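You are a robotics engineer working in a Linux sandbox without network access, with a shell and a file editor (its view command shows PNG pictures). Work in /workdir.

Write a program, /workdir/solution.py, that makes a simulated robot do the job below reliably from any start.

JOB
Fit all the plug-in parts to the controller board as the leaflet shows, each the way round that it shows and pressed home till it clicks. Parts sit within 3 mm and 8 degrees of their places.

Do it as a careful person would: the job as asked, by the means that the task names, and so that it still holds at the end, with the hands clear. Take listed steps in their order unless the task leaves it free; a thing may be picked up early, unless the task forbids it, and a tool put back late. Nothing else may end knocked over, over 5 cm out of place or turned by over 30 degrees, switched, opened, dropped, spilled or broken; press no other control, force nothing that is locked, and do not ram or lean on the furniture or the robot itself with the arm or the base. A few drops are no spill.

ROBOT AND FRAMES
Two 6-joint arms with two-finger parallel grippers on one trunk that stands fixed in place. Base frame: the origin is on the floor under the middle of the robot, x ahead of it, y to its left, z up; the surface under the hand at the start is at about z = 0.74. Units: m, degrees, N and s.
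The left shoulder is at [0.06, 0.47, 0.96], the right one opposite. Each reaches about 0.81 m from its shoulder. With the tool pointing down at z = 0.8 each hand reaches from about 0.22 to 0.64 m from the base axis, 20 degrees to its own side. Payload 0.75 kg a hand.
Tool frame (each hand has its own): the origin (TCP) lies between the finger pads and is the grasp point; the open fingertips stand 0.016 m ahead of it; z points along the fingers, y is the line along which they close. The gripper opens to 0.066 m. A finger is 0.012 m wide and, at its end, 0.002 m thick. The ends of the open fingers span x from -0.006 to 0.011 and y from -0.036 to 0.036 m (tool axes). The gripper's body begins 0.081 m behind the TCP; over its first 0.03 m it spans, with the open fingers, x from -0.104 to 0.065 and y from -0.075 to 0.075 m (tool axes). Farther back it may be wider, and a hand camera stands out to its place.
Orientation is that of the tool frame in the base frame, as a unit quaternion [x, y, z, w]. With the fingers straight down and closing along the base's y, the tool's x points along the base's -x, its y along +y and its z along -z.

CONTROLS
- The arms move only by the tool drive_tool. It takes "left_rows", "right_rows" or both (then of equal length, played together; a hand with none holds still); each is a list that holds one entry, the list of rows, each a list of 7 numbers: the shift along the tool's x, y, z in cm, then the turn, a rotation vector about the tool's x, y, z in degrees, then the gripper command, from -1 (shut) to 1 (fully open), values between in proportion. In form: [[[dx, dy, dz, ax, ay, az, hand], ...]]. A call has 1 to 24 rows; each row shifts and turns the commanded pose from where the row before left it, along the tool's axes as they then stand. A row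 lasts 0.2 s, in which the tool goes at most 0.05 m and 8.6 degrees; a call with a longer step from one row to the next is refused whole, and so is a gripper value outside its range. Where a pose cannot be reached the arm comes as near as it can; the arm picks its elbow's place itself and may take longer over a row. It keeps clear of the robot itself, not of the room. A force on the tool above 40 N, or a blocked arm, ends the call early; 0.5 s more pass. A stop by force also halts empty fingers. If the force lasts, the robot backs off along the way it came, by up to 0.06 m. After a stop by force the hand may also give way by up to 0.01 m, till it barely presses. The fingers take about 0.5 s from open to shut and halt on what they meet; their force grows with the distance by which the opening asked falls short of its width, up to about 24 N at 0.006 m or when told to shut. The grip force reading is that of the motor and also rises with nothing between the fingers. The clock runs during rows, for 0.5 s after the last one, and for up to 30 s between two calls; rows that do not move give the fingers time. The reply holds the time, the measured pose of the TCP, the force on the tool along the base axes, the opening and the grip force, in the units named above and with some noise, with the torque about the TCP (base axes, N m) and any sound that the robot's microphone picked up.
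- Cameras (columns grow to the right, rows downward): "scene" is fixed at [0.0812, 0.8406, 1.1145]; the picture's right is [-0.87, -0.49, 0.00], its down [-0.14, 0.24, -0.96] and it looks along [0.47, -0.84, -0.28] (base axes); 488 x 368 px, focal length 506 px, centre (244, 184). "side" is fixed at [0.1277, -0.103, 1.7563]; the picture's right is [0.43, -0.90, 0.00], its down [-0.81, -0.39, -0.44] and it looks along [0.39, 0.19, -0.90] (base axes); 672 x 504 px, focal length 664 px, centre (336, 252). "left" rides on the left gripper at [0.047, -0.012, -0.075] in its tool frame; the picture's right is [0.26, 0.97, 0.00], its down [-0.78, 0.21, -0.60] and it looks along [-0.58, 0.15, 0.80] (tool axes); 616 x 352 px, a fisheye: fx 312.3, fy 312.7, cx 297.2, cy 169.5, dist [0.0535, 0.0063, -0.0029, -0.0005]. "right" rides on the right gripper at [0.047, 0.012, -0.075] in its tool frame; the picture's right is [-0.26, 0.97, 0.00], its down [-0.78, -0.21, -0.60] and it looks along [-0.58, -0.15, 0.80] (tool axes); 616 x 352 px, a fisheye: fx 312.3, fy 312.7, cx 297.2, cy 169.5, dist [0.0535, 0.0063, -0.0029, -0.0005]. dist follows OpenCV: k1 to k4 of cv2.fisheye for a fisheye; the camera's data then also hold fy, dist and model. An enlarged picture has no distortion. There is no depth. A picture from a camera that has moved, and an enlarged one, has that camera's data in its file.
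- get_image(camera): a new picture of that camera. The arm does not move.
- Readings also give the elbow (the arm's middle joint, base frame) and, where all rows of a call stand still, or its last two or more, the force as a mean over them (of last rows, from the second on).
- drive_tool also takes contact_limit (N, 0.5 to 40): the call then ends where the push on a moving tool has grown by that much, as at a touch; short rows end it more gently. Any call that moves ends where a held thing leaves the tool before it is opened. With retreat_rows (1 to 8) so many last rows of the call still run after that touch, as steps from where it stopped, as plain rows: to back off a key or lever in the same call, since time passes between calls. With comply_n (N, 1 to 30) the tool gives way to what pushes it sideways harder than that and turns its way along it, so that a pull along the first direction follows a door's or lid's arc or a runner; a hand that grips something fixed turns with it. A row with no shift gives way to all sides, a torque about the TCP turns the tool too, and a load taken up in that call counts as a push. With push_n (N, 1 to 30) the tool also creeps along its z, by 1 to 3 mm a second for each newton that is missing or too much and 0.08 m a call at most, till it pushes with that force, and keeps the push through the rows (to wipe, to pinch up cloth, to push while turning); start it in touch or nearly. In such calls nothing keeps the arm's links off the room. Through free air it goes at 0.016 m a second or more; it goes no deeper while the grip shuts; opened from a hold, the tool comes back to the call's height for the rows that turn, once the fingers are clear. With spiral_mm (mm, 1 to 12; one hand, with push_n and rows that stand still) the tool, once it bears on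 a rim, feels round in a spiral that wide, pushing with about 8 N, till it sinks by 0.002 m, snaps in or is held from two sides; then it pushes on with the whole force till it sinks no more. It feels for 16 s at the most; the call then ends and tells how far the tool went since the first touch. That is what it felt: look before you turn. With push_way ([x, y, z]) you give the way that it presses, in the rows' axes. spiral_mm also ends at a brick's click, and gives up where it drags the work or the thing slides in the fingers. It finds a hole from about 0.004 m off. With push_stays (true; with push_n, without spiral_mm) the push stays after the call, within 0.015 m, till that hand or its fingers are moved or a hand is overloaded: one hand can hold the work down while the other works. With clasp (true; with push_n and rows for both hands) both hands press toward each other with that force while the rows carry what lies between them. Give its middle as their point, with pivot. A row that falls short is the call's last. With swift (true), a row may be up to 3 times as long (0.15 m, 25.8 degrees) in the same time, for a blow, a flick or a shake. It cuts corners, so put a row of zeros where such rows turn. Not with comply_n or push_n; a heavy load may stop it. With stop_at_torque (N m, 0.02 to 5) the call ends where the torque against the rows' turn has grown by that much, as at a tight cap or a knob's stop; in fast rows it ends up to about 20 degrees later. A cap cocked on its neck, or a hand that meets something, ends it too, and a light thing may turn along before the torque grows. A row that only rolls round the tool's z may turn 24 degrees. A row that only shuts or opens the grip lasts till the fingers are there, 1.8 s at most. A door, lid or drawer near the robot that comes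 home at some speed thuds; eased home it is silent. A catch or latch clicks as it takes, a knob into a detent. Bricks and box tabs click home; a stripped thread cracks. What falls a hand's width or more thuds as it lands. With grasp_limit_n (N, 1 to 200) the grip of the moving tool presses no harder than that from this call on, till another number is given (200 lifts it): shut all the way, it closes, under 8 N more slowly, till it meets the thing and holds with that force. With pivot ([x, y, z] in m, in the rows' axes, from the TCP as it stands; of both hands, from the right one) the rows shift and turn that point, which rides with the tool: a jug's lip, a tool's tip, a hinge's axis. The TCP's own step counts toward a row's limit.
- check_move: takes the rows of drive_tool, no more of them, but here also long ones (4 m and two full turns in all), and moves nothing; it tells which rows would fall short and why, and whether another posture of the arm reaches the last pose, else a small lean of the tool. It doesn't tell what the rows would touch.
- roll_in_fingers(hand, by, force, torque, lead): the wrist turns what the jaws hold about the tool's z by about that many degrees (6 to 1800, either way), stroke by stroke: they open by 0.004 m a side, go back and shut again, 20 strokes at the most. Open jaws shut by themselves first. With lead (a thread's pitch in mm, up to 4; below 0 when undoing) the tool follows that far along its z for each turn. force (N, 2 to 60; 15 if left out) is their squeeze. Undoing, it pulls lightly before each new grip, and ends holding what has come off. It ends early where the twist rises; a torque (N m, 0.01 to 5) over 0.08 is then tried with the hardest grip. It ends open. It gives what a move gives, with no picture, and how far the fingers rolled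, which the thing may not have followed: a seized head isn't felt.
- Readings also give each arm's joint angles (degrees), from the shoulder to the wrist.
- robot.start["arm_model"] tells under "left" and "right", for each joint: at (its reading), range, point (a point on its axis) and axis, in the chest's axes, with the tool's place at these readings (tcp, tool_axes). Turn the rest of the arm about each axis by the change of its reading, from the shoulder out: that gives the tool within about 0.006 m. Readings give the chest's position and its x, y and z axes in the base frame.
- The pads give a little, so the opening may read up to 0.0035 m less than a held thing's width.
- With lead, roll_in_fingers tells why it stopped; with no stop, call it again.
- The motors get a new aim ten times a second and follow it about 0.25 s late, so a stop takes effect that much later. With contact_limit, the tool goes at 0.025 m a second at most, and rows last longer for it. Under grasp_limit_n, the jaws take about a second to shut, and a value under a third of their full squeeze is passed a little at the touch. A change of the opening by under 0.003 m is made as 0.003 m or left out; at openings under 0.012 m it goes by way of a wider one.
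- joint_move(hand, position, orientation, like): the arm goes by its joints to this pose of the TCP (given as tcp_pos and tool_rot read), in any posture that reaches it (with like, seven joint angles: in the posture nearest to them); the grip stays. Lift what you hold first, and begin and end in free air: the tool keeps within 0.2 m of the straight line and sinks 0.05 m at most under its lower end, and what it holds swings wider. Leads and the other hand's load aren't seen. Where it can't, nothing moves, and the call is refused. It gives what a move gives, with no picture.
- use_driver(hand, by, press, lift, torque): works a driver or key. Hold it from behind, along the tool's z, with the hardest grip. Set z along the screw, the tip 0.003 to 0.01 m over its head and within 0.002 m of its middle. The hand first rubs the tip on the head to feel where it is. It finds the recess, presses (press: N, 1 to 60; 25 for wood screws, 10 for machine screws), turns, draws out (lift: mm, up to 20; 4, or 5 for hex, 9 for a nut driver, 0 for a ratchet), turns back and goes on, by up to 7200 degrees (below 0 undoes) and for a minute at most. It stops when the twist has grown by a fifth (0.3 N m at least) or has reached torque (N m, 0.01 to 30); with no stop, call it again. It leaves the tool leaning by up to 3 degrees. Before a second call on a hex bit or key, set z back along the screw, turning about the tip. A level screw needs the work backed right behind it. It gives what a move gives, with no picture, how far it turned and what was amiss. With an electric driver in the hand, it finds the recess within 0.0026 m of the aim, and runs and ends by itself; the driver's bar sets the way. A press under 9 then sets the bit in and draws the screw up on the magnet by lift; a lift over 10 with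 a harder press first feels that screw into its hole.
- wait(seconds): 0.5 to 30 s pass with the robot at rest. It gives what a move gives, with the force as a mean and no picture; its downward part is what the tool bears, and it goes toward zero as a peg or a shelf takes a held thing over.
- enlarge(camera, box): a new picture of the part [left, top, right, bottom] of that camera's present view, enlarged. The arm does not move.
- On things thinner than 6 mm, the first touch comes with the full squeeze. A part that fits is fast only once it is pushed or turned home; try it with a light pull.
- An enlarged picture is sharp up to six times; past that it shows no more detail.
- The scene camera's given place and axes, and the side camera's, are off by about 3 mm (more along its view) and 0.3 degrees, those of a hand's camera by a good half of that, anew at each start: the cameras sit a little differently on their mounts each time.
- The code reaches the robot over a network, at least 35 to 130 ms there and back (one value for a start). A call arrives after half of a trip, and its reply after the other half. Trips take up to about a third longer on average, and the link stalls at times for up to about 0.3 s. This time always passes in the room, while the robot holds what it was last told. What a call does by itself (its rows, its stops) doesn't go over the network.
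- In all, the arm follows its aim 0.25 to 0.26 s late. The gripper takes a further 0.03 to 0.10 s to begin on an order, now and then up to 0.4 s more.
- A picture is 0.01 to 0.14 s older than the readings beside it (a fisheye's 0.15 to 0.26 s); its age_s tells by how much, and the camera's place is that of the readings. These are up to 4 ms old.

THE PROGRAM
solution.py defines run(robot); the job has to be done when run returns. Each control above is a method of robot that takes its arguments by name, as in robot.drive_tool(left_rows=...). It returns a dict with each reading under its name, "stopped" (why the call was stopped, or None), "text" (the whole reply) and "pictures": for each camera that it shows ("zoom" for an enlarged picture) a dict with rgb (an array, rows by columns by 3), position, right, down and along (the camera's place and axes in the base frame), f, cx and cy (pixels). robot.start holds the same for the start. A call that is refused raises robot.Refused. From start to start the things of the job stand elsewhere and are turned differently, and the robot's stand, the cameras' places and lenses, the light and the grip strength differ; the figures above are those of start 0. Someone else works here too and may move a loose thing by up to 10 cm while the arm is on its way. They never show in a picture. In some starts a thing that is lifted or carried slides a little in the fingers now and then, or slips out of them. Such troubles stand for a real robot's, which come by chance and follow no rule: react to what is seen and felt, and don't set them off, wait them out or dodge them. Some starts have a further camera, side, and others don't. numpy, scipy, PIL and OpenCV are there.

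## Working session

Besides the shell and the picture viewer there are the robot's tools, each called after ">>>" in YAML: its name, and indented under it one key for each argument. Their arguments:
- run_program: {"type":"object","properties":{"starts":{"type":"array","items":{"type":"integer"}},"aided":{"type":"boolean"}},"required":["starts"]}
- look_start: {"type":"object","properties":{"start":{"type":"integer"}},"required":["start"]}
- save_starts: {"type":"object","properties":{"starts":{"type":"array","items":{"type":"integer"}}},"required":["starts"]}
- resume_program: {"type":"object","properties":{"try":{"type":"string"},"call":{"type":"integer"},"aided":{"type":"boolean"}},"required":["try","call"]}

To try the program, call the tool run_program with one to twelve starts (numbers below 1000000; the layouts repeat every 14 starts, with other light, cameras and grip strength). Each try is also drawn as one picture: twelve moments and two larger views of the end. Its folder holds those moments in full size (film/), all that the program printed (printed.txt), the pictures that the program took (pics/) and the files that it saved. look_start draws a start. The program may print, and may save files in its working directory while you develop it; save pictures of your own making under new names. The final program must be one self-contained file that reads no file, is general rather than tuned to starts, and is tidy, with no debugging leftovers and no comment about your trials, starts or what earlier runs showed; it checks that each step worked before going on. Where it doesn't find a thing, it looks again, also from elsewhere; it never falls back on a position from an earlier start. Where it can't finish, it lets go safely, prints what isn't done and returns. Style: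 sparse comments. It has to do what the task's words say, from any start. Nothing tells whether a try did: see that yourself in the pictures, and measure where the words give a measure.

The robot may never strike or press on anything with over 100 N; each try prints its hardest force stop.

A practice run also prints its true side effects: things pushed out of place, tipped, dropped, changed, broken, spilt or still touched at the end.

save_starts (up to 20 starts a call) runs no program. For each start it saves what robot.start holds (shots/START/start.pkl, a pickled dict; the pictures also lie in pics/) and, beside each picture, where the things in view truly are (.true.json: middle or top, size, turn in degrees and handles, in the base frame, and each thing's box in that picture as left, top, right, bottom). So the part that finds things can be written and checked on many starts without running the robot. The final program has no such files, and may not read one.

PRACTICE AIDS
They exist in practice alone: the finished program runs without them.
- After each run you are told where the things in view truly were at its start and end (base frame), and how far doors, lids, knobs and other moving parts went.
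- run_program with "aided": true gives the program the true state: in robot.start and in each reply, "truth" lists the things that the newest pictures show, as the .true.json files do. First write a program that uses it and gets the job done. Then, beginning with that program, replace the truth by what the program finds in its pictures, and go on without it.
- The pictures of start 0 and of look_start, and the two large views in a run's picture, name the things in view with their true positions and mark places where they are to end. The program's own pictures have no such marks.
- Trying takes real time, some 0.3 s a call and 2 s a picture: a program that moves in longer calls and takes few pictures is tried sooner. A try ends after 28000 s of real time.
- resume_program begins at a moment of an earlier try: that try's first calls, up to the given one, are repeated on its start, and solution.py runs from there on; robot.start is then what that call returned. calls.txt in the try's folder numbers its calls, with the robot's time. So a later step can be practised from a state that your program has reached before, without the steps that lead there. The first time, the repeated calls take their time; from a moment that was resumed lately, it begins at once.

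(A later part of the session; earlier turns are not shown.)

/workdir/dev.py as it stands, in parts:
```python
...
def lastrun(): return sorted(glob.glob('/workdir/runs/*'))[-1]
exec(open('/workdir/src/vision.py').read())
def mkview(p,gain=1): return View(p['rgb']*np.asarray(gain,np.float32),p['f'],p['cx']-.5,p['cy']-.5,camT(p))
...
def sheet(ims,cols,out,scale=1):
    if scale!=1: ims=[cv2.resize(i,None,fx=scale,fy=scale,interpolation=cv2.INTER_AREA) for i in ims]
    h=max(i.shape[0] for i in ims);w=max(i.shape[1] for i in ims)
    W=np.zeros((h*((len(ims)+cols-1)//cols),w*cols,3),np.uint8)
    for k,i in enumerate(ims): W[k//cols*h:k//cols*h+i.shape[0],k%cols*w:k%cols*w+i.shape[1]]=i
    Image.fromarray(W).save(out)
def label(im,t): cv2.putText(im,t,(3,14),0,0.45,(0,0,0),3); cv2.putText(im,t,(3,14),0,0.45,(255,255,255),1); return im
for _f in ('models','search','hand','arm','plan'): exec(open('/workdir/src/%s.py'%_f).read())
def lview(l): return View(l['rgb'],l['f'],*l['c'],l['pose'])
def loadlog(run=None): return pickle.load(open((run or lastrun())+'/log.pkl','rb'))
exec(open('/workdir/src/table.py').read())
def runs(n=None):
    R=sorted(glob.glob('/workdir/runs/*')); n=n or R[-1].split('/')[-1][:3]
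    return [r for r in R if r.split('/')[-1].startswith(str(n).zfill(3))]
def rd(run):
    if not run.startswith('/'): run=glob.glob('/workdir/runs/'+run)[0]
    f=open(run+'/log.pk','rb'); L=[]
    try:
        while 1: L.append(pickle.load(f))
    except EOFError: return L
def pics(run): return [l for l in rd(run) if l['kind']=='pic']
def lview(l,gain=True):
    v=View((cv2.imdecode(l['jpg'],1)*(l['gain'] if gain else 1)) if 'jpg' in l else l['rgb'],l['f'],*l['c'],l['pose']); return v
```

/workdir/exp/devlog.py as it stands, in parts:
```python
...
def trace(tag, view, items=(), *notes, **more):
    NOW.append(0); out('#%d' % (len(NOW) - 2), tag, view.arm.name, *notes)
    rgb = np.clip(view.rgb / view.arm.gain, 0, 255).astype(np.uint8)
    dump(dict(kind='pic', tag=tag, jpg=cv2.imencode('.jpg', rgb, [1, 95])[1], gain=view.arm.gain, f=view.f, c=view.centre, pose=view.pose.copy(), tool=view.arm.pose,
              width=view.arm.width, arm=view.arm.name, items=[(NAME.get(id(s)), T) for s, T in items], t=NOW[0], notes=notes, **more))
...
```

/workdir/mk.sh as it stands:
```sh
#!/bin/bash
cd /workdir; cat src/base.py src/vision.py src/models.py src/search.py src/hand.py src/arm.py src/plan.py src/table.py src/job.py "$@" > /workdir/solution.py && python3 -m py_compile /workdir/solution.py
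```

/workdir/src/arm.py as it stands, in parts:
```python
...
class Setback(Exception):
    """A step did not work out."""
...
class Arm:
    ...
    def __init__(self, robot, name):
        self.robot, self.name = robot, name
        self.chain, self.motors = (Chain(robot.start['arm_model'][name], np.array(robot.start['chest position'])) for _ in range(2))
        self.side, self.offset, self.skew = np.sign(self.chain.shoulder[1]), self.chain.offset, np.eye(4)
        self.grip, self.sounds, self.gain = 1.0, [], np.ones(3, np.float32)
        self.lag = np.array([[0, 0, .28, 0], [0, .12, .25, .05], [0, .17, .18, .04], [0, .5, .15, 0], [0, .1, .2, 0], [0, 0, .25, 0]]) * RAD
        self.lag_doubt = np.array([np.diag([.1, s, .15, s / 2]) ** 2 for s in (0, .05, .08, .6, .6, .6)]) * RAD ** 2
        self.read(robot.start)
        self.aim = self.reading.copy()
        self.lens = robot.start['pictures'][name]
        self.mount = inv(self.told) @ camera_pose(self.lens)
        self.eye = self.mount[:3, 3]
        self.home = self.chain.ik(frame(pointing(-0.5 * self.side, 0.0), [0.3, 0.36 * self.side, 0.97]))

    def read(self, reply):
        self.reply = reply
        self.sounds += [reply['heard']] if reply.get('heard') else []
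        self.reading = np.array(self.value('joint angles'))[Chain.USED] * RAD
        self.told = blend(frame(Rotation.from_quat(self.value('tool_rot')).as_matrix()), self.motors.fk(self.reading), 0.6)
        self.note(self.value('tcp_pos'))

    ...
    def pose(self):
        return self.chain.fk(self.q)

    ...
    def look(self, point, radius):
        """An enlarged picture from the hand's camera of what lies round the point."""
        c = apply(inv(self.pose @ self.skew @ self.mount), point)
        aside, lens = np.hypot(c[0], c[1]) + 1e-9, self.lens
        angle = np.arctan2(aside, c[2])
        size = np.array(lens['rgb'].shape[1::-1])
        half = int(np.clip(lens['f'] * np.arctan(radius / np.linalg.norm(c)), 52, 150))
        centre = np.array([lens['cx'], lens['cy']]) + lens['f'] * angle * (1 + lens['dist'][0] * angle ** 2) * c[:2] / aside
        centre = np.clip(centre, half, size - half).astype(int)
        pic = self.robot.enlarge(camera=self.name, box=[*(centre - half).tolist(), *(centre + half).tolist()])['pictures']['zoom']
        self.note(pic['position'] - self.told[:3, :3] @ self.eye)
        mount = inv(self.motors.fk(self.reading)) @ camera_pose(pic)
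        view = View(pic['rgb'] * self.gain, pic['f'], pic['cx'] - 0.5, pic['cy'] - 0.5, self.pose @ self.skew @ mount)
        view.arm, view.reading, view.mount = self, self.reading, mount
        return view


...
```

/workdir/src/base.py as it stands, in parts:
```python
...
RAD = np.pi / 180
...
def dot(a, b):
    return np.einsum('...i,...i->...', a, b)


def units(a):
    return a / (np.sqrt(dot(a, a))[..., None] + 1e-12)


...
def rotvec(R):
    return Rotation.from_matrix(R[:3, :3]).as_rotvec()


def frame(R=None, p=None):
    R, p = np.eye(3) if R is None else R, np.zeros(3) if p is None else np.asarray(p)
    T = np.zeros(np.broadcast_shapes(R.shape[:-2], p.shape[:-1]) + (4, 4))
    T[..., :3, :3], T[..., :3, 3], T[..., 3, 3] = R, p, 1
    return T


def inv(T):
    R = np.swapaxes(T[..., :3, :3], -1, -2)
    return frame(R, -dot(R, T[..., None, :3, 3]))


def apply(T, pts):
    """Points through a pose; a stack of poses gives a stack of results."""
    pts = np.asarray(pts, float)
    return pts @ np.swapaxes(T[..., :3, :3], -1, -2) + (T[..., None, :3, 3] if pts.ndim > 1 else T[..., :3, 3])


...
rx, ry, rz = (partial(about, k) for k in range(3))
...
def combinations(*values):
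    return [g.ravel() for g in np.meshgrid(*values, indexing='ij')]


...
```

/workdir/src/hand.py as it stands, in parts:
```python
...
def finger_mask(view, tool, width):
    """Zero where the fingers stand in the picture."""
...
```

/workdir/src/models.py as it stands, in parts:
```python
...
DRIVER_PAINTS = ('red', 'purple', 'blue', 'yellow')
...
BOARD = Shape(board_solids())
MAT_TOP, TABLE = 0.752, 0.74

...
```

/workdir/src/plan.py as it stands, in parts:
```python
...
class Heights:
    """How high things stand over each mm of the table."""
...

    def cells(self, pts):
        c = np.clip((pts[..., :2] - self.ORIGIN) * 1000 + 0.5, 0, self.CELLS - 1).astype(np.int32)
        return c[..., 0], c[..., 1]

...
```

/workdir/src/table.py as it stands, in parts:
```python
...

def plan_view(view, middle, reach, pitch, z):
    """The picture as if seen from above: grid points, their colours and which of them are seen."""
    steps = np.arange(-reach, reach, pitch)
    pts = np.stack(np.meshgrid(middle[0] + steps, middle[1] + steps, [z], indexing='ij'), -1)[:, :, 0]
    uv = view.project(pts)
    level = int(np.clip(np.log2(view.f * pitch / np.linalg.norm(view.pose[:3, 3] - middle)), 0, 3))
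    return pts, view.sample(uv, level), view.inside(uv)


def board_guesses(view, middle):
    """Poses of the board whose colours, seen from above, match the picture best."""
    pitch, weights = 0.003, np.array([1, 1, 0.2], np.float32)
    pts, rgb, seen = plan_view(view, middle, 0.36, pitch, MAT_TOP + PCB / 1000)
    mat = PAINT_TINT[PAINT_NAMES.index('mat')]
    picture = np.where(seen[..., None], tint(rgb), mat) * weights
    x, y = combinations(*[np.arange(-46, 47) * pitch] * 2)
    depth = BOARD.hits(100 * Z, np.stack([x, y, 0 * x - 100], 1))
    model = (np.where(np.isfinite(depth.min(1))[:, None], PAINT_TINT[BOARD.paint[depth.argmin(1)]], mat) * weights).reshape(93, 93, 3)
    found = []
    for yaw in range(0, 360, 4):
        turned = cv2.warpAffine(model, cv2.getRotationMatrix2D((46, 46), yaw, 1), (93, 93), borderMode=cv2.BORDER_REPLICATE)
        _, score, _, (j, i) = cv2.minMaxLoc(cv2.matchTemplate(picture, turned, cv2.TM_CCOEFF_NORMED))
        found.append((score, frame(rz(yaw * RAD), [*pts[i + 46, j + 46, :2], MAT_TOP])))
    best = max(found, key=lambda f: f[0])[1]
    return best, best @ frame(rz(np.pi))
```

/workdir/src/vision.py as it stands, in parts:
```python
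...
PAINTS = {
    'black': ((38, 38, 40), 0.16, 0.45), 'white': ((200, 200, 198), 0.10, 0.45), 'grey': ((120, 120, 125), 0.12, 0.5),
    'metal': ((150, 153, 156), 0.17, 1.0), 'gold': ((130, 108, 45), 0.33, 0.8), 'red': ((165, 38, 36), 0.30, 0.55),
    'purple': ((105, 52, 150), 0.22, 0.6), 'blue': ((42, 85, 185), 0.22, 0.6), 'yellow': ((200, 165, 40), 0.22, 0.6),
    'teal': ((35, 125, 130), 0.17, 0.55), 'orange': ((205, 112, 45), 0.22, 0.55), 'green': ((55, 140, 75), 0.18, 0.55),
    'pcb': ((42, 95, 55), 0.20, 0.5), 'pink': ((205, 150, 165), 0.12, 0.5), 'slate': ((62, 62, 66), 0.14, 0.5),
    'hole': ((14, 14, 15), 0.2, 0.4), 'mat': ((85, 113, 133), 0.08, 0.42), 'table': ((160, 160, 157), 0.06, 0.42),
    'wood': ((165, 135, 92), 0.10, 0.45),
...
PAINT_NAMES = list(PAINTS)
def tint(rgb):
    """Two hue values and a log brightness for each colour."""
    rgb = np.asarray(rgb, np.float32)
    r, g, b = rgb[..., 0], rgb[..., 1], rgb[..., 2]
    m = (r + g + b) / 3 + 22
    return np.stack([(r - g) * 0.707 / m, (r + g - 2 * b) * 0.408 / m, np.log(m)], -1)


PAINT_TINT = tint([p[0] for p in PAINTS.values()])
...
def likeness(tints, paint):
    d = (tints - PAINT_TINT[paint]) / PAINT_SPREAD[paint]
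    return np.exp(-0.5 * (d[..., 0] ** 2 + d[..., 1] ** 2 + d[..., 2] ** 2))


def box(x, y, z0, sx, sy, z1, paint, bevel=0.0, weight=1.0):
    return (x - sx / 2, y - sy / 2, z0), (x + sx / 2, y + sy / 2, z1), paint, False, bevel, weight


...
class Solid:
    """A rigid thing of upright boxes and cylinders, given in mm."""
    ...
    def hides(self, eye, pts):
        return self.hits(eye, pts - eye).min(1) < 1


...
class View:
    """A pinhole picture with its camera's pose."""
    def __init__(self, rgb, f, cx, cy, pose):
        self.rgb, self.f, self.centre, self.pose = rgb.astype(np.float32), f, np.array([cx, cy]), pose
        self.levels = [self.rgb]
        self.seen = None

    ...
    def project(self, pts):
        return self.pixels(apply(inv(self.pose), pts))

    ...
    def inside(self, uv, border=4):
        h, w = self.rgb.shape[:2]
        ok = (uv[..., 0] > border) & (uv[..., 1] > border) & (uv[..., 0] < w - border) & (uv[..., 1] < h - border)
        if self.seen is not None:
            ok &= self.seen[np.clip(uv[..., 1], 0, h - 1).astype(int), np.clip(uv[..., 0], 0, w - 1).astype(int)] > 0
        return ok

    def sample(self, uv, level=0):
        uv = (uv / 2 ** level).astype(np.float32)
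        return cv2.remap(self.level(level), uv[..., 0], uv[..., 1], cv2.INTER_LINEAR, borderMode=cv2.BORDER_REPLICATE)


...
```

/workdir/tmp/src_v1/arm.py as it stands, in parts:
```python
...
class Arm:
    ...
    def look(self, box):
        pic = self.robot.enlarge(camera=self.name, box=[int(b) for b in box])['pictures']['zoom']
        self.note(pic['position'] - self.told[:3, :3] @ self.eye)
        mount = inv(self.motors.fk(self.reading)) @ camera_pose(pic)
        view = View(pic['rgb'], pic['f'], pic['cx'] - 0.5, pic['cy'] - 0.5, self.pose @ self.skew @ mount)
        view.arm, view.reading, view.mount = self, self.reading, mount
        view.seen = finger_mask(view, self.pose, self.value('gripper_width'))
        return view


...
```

```bash
cd /workdir && python3 - <<'EOF'
import re
s=open('src/vision.py').read()
s=s.replace("'pcb': ((42, 95, 55), 0.20, 0.5)","'pcb': ((48, 90, 60), 0.20, 0.5)")
s=s.replace("'mat': ((85, 113, 133), 0.08, 0.42), 'table': ((160, 160, 157), 0.06, 0.42)","'mat': ((85, 111, 127), 0.07, 0.42), 'table': ((180, 181, 180), 0.06, 0.38)")
s=s.replace('''def box(x, y, z0''','''def exposure(rgb):
    """Gains that bring the mat, or else the board or the table, to its known colour."""
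    some = rgb[::6, ::6].reshape(-1, 3)
    tints = tint(some)
    for name, share, darkest in (('mat', 0.05, 60), ('pcb', 0.08, 45), ('table', 0.15, 120)):
        like = (np.linalg.norm(tints[:, :2] - PAINT_TINT[PAINT_NAMES.index(name), :2], axis=1) < 0.08) & (some[:, 1] > darkest)
        if like.mean() > share:
            return np.float32(PAINTS[name][0] / np.median(some[like], 0))
    return np.ones(3, np.float32)


def box(x, y, z0''',1)
s=s.replace("self.rgb, self.f, self.centre, self.pose = rgb.astype(np.float32), f, np.array([cx, cy]), pose","self.rgb, self.f, self.centre, self.pose = rgb * exposure(rgb), f, np.array([cx, cy]), pose")
open('src/vision.py','w').write(s)
s=open('src/arm.py').read()
s=s.replace("self.grip, self.sounds, self.gain = 1.0, [], np.ones(3, np.float32)","self.grip, self.sounds = 1.0, []")
s=s.replace("View(pic['rgb'] * self.gain,","View(pic['rgb'],")
open('src/arm.py','w').write(s)
s=open('exp/devlog.py').read()
s=s.replace("    rgb = np.clip(view.rgb / view.arm.gain, 0, 255).astype(np.uint8)\n","    rgb = view.raw\n").replace(" gain=view.arm.gain,","")
s+='''_vinit = View.__init__
def _v(s, rgb, *a): _vinit(s, rgb, *a); s.raw = rgb
View.__init__ = _v
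'''
open('exp/devlog.py','w').write(s)
s=open('dev.py').read()
s=s[:s.index('def lview(l,gain=True)')]+'''def lview(l):
    v=View(cv2.imdecode(l['jpg'],1) if 'jpg' in l else l['rgb'],l['f'],*l['c'],l['pose']); v.seen=finger_mask(v,l['tool'],l['width']); return v
'''
open('dev.py','w').write(s)
EOF
cat > tmp/m2.py <<'EOF'
exec(open('dev.py').read())
ims=[]
for r in runs(24)+runs(25):
    L=rd(r); B=[l for l in L if 'board' in l][0]['board']
    xs,ys=np.arange(.2,.82,.001),np.arange(-.52,.58,.001)
    pts=np.stack(np.meshgrid(xs,ys,[.752],indexing='ij'),-1)[:,:,0]; img=np.zeros(pts.shape,np.float32); merit=np.zeros(pts.shape[:2])
    for l in L:
        if l.get('tag') in('survey',):
            v=lview(l); uv=v.project(pts); ok=v.inside(uv); d=v.pose[:3,3]-pts; m=ok*d[...,2]**2/np.linalg.norm(d,axis=-1)**2.5
            b=m>merit; img[b]=v.sample(uv,1)[b]; merit[b]=m[b]
    ims.append(label(np.clip(img[::-1,::-1],0,255).astype(np.uint8).copy(),r[-7:]))
sheet(ims,2,'tmp/a.png',.75)
EOF
python3 tmp/m2.py
```

```text
(no output)
```

View /workdir/tmp/a.png

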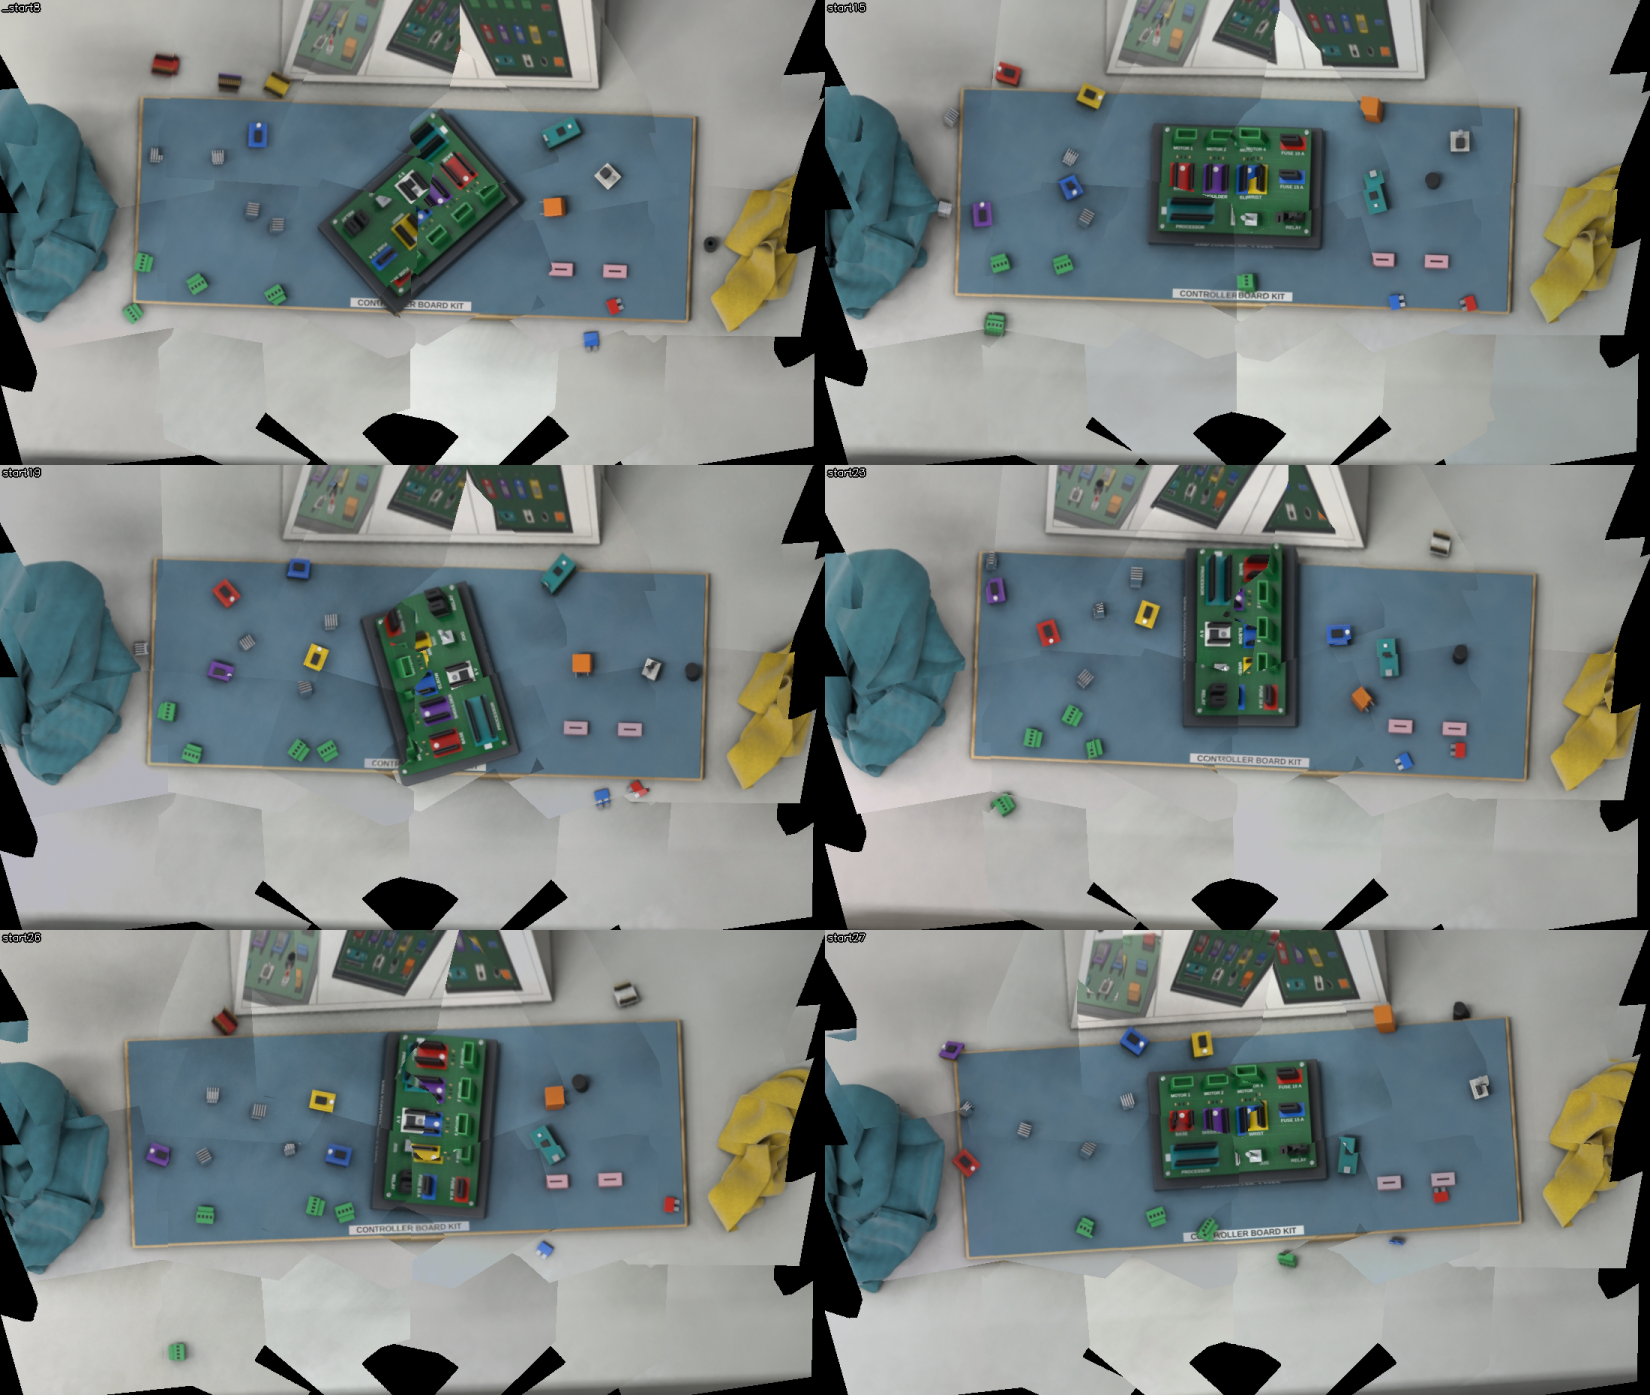

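```bash
cd /workdir && cat >> src/table.py <<'EOF'


def square(n):
    return np.ones((n, n), np.uint8)


def patches(mask):
    """The connected patches of a mask, as arrays of cells."""
    _, labels, stats, _ = cv2.connectedComponentsWithStats(mask.astype(np.uint8))
    return [np.argwhere(labels[i:i + h, j:j + w] == k) + [i, j] for k, (j, i, w, h, _) in enumerate(stats) if k]


class Chart:
    """The table from above, mm by mm, put together from the hands' pictures."""
    COLOURS = [PAINT_NAMES.index(p) for p in (*DRIVER_PAINTS, 'teal', 'orange', 'green', 'pink')]
    GREYS = [PAINT_NAMES.index(p) for p in ('black', 'metal', 'white')]
    MAT, WOOD, BARE = (PAINT_NAMES.index(p) for p in ('mat', 'wood', 'table'))

    def __init__(self, board):
        self.board = board
        self.paint = np.full(Heights.CELLS, self.BARE, np.uint8)
        self.light, self.merit = np.zeros((2, *Heights.CELLS), np.float16)
        self.open = np.zeros(Heights.CELLS, np.uint8)
        self.open[150:720, 220:1240] = 1
        self.label = np.zeros_like(self.open)

    @staticmethod
    def points(cells):
        return np.concatenate([cells / 1000 + Heights.ORIGIN, np.full((len(cells), 1), MAT_TOP)], 1)

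    def add(self, view, point, reach, anew=False):
        """Chart a picture where it has the best view so far, or wherever it has a fair one."""
        n = int(reach * 1000)
        i, j = np.clip(Heights.cells(point), n, Heights.CELLS - n)
        pts, rgb, seen = plan_view(view, self.points(np.array([[i, j]]))[0], n, 0.001, MAT_TOP)
        eye = view.pose[:3, 3]
        local = apply(inv(self.board), pts.reshape(-1, 3))
        covered = BOARD_ROOM.hides(apply(inv(self.board), eye), local).reshape(seen.shape)
        tints = tint(rgb)
        plain = seen & ~covered
        odds = np.stack([likeness(tints, p) for p in (self.MAT, self.BARE, self.WOOD)], -1)
        paint = np.array([self.MAT, self.BARE, self.WOOD])[odds.argmax(-1)]
        odd = odds.max(-1) < 0.02
        for ground in (self.MAT, self.BARE):
            mine = (paint == ground) & ~odd
            usual = cv2.blur(np.dstack([tints * (mine & plain)[..., None], mine & plain]).astype(np.float32), (71, 71))
            off = tints - usual[..., :3] / (usual[..., 3:] + 1e-6)
            odd |= mine & ((np.hypot(off[..., 0], off[..., 1]) > 0.11) | (np.abs(off[..., 2]) > 0.42) | (usual[..., 3] < 0.16))
        choice = np.array(self.COLOURS + self.GREYS)
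        far = (tints[odd][:, None] - PAINT_TINT[choice]) * [1, 1, 0.3]
        paint[odd] = choice[dot(far, far).argmin(-1)]
        way = eye - pts
        merit = seen * way[..., 2] ** 2 / dot(way, way) ** 1.25 * np.where(covered, 0.01, 1)
        window = np.s_[i - n:i + n, j - n:j + n]
        use = plain & (way[..., 2] > 0.55 * np.sqrt(dot(way, way))) if anew else merit > self.merit[window]
        paint[covered] = self.BARE
        for layer, values in ((self.paint, paint), (self.light, tints[..., 2]), (self.merit, merit)):
            layer[window][use] = values[use]
EOF
python3 - <<'EOF'
s=open('/workdir/src/table.py').read()
s=s.replace('''def plan_view(view, middle, reach, pitch, z):''','''def plan_view(view, middle, cells, pitch, z):''').replace("steps = np.arange(-reach, reach, pitch)","steps = np.arange(-cells, cells) * pitch").replace("plan_view(view, middle, 0.36, pitch,","plan_view(view, middle, 120, pitch,")
open('/workdir/src/table.py','w').write(s)
s=open('/workdir/src/plan.py').read()
s=s.replace('''    def cells(self, pts):
        c = np.clip((pts[..., :2] - self.ORIGIN) * 1000 + 0.5, 0, self.CELLS - 1).astype(np.int32)''','''    @classmethod
    def cells(cls, pts):
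        c = np.clip((pts[..., :2] - cls.ORIGIN) * 1000 + 0.5, 0, cls.CELLS - 1).astype(np.int32)''')
open('/workdir/src/plan.py','w').write(s)
s=open('/workdir/src/models.py').read()
s=s.replace("MAT_TOP, TABLE = 0.752, 0.74","BOARD_ROOM = Solid([box(0, 0, 0, 236, 161, 13, 'slate'), box(0, 0, 0, 214, 139, 24, 'pcb'), box(0, 0, 0, 200, 126, 55, 'pcb')])\nMAT_TOP, TABLE = 0.752, 0.74")
open('/workdir/src/models.py','w').write(s)
EOF
cat > tmp/m3.py <<'EOF'
exec(open('dev.py').read())
import time
ims=[]; COL=np.array([p[0] for p in PAINTS.values()],np.uint8); COL[PAINT_NAMES.index('metal')]=(255,0,255); COL[PAINT_NAMES.index('white')]=255
for r in runs(24)+runs(25):
    L=rd(r); B=[l for l in L if 'board' in l][0]['board']; c=Chart(B); t=time.time()
    for l in L:
        if l.get('tag') in('survey',): c.add(lview(l),l['point'],.2)
    print(time.time()-t)
    ims.append(label(COL[c.paint][120:740,180:1280][::-1,::-1].copy(),r[-7:]))
sheet(ims,2,'tmp/a.png',.75)
EOF
python3 tmp/m3.py
```

```text
1.4679110050201416
1.4148154258728027
1.3879914283752441
1.4320471286773682
1.4417335987091064
1.4466490745544434
```

View /workdir/tmp/a.png

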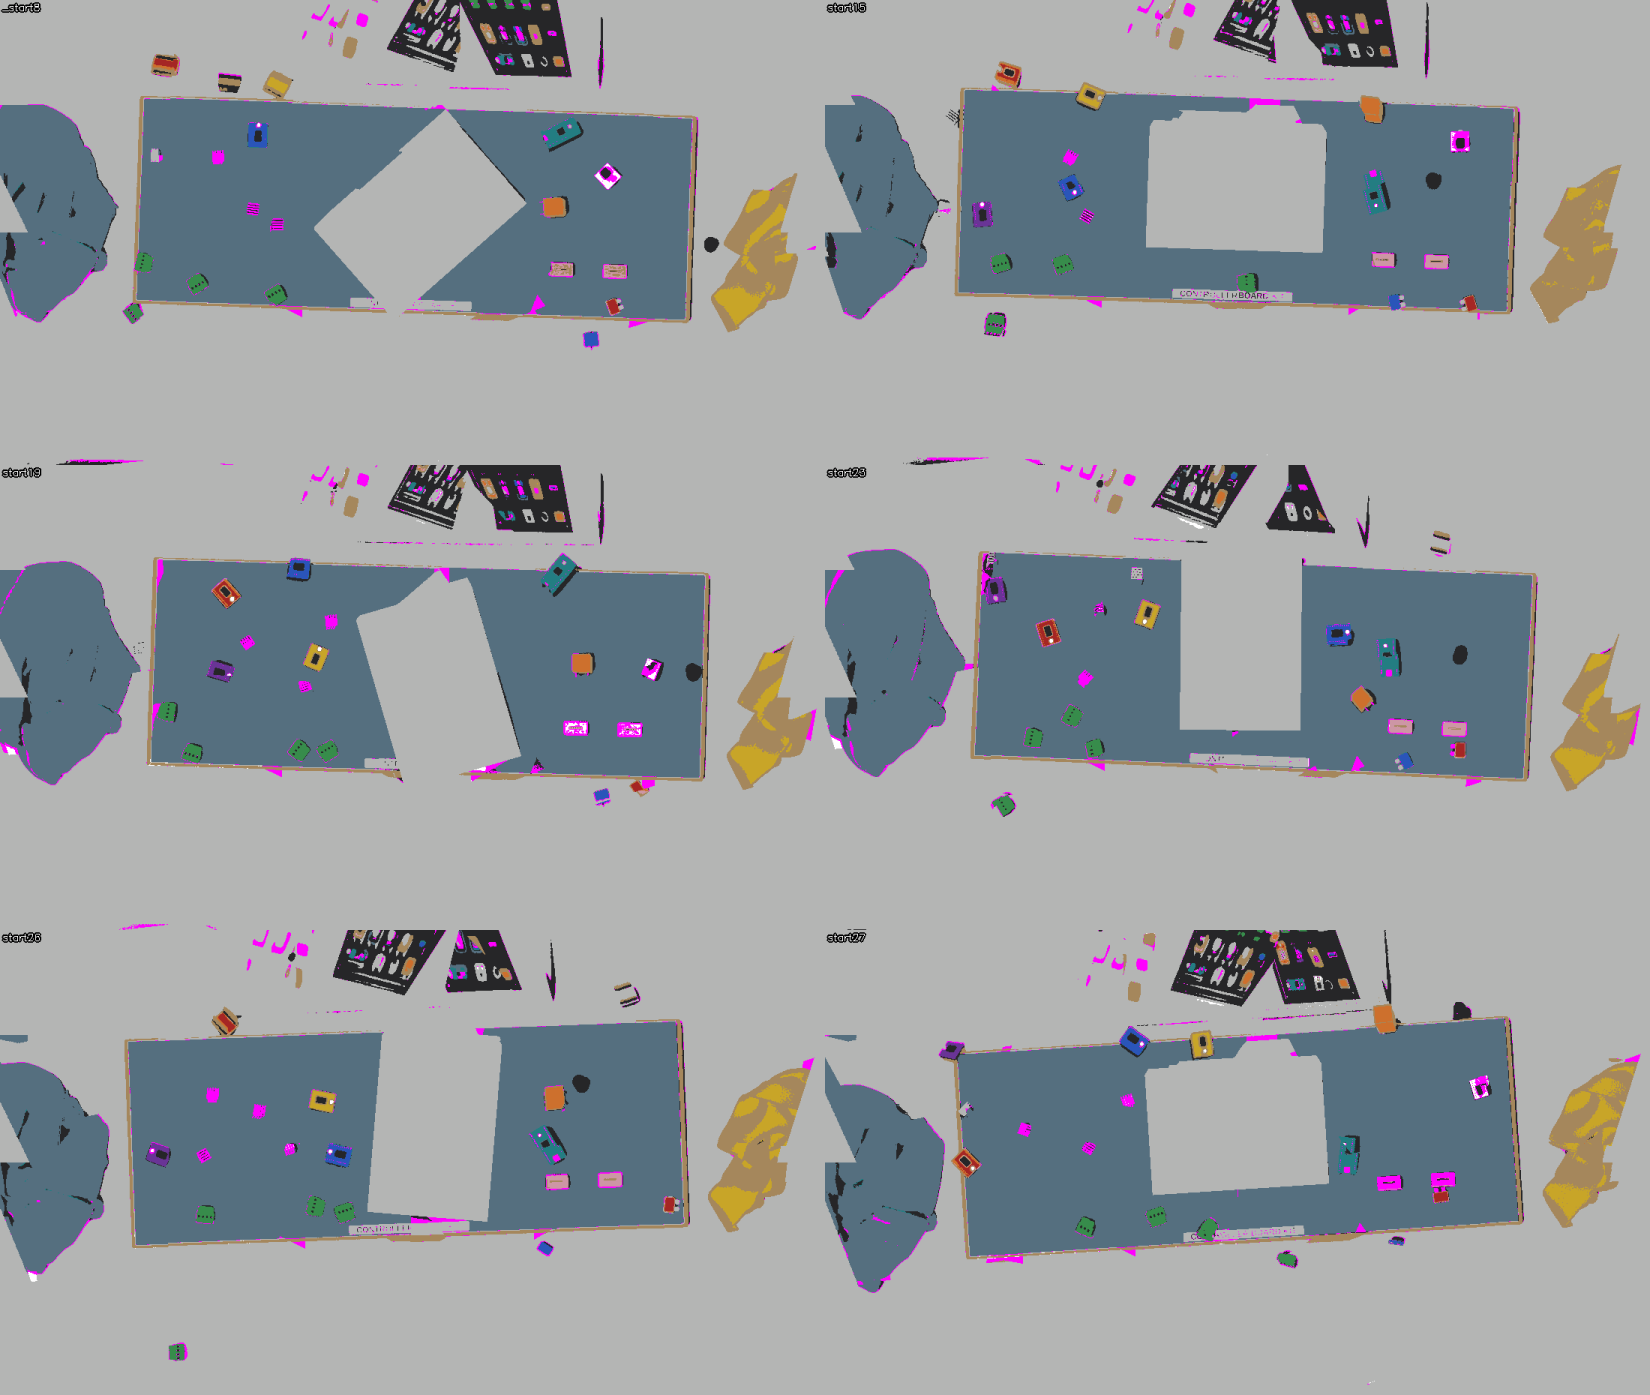

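```bash
cd /workdir && python3 - <<'EOF'
s=open('/workdir/src/table.py').read()
s=s[:s.index('class Chart:')]+'''class Chart:
    """The table from above, mm by mm, put together from the hands' pictures."""
    HUES = np.array([PAINT_NAMES.index(p) for p in (*DRIVER_PAINTS, 'teal', 'orange', 'green', 'pink', 'metal', 'wood', 'mat')])
    BLACK, GREY, WOOD, MAT, BARE = (PAINT_NAMES.index(p) for p in ('black', 'metal', 'wood', 'mat', 'table'))

    def __init__(self, board):
        self.board = board
        self.tints = np.zeros((*Heights.CELLS, 3), np.float16)
        self.rough, self.merit = np.zeros((2, *Heights.CELLS), np.float16)

    @staticmethod
    def points(cells):
        return np.concatenate([cells / 1000 + Heights.ORIGIN, np.full((len(cells), 1), MAT_TOP)], 1)

    def add(self, view, point, reach, anew=False):
        """Chart a picture where it has the best view so far or, anew, wherever it has a fair one."""
        n = int(reach * 1000)
        i, j = np.clip(Heights.cells(point), n, Heights.CELLS - n)
        pts, rgb, seen = plan_view(view, self.points(np.array([[i, j]]))[0], n, 0.001, MAT_TOP)
        way = view.pose[:3, 3] - pts
        seen &= ~BOARD_ROOM.hides(apply(inv(self.board), view.pose[:3, 3]), apply(inv(self.board), pts.reshape(-1, 3))).reshape(seen.shape)
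        tints = tint(rgb)
        steep = np.hypot(*np.gradient(tints[..., 2]))
        rough = cv2.blur(np.where(cv2.erode(seen.astype(np.uint8), square(5)), np.minimum(steep, 0.2), 0), (5, 5))
        merit = seen * way[..., 2] ** 2 / dot(way, way) ** 1.25
        window = np.s_[i - n:i + n, j - n:j + n]
        use = seen & (units(way)[..., 2] > 0.55) if anew else merit > self.merit[window]
        for layer, values in ((self.tints, tints), (self.rough, rough), (self.merit, merit)):
            layer[window][use] = values[use]

    def hue_off(self, paint):
        return np.hypot(*np.moveaxis(self.tints[..., :2] - PAINT_TINT[paint, :2], -1, 0))

    def lay_out(self):
        """Find the mat, and the leaflet that leans behind it."""
        plain = cv2.morphologyEx(((self.hue_off(self.MAT) < 0.06) & (self.merit > 0)).astype(np.uint8), cv2.MORPH_OPEN, square(15))
        cells = [p for p in patches(plain) if len(p) > 8000]
        if not cells:
            raise Setback('the mat was not found')
        centre, size, angle = cv2.minAreaRect(np.concatenate(cells))
        quarter = round(angle / 90)
        self.mat = frame(rz((angle - 90 * quarter) * RAD), self.points(np.array([centre]))[0])
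        self.half = np.roll(size, quarter) / 2000 + 0.004
        x, y = self.half[0] + np.arange(8, 100) / 1000, np.arange(-300, 300) / 1000
        light = self.tints[..., 2][Heights.cells(apply(self.mat, np.stack(combinations(x, y, 0.0), 1)))].reshape(len(x), -1)
        rise = cv2.blur(np.float32(light[4:] - light[:-4]), (15, 1))
        row = np.median(rise[:, 150:-150], axis=1).argmax()
        foot = rise[max(row - 3, 0):row + 4].max(0)
        ends = np.cumsum(np.minimum(foot, 0.2) - 0.08)
        self.leaflet = x[row] + 0.002, y[ends[:300].argmin()] - 0.008, y[300 + ends[300:].argmax()] + 0.008
        i, j = np.indices(Heights.CELLS, np.float32) / 1000
        x, y = (np.float32(k[0]) * i + np.float32(k[1]) * j + np.float32(k @ [*Heights.ORIGIN, 0, 1]) for k in inv(self.mat)[:2])
        self.beyond = np.maximum(np.abs(x) - self.half[0], np.abs(y) - self.half[1]).astype(np.float16)
        behind = x - self.leaflet[0]
        wide = np.maximum(self.leaflet[1] - y, y - self.leaflet[2])
        self.ground = np.where(self.beyond < 0, MAT_TOP, TABLE + np.clip(1.9 * behind, 0, 0.27) * (wide < 0)).astype(np.float32)
        self.open = ((behind < -0.006) | (wide > 0.004 + 0.2 * behind)) & (np.abs(x + 0.05) < 0.27) & (np.abs(y) < 0.53)
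        self.label = (np.abs(x + self.half[0] - 0.016) < 0.014) & (np.abs(y) < 0.086)

    def sort_out(self):
        """Tell what stands out from the ground, and by which paint."""
        on_mat, rim = self.beyond < -0.007, np.abs(self.beyond - 0.001) < 0.008
        light = self.tints[..., 2]
        odd = np.where(on_mat, self.hue_off(self.MAT) > 0.1, self.hue_off(self.BARE) > 0.12) | (self.rough > 0.055) | (light < 4.2)
        odd &= self.open & (self.merit > 0)
        far = self.tints[odd][:, None, :2] - PAINT_TINT[self.HUES, :2]
        paint = self.HUES[dot(far, far).argmin(1)]
        grey = (paint == self.GREY) | (paint == self.WOOD) | (paint == self.MAT)
        dark = light[odd] < 4.45
        paint[grey] = np.where(rim[odd] & ~dark, self.BARE, np.where(dark, self.BLACK, self.GREY))[grey]
        self.paint = np.full(Heights.CELLS, self.BARE, np.uint8)
        self.paint[odd] = paint
'''
open('/workdir/src/table.py','w').write(s)
EOF
cat > tmp/m3.py <<'EOF'
exec(open('dev.py').read())
import time
ims=[]; COL=np.array([p[0] for p in PAINTS.values()],np.uint8); COL[PAINT_NAMES.index('metal')]=(255,0,255); COL[PAINT_NAMES.index('white')]=255
for r in runs(24)+runs(25):
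    L=rd(r); B=[l for l in L if 'board' in l][0]['board']; c=Chart(B)
    tb=L[-1]['start'][0]; W=B@inv(frame(rz(tb['yaw']*RAD),[*tb['centre'][:2],.752]))
    for l in L:
        if l.get('tag') in('survey',): c.add(lview(l),l['point'],.2)
    c.lay_out(); t=time.time(); c.sort_out(); M=inv(W)@c.mat
    print('%.2f'%(time.time()-t),M[:2,3],rotvec(M)[2]/RAD,c.half,np.array(c.leaflet))
    im=COL[c.paint]; im[(c.paint==c.BARE)&(c.ground>.741)]=(120,140,150); im[c.label&(c.paint==c.BARE)]=200
    ims.append(label(im[120:740,180:1280][::-1,::-1].copy(),r[-7:]))
sheet(ims,2,'tmp/a.png',.75)
EOF
python3 tmp/m3.py
```

```text
0.07 [0.5469 0.0294] -0.5138973889195018 [0.1389 0.3694] [ 0.1659 -0.249   0.282 ]
0.07 [0.5483 0.0268] -0.06752488904748645 [0.1395 0.3701] [ 0.1665 -0.256   0.19  ]
0.07 [0.5471 0.0298] 0.1840904142507528 [0.1388 0.3692] [ 0.1688 -0.232   0.209 ]
0.07 [0.5456 0.0312] 0.11321250079458307 [0.1392 0.3703] [ 0.1632 -0.151   0.296 ]
0.07 [0.5454 0.0293] -0.09021951474922675 [0.1391 0.3693] [ 0.1671 -0.212   0.266 ]
0.07 [0.5473 0.03  ] 0.07618458038183187 [0.1392 0.3699] [ 0.1602 -0.219   0.224 ]
```

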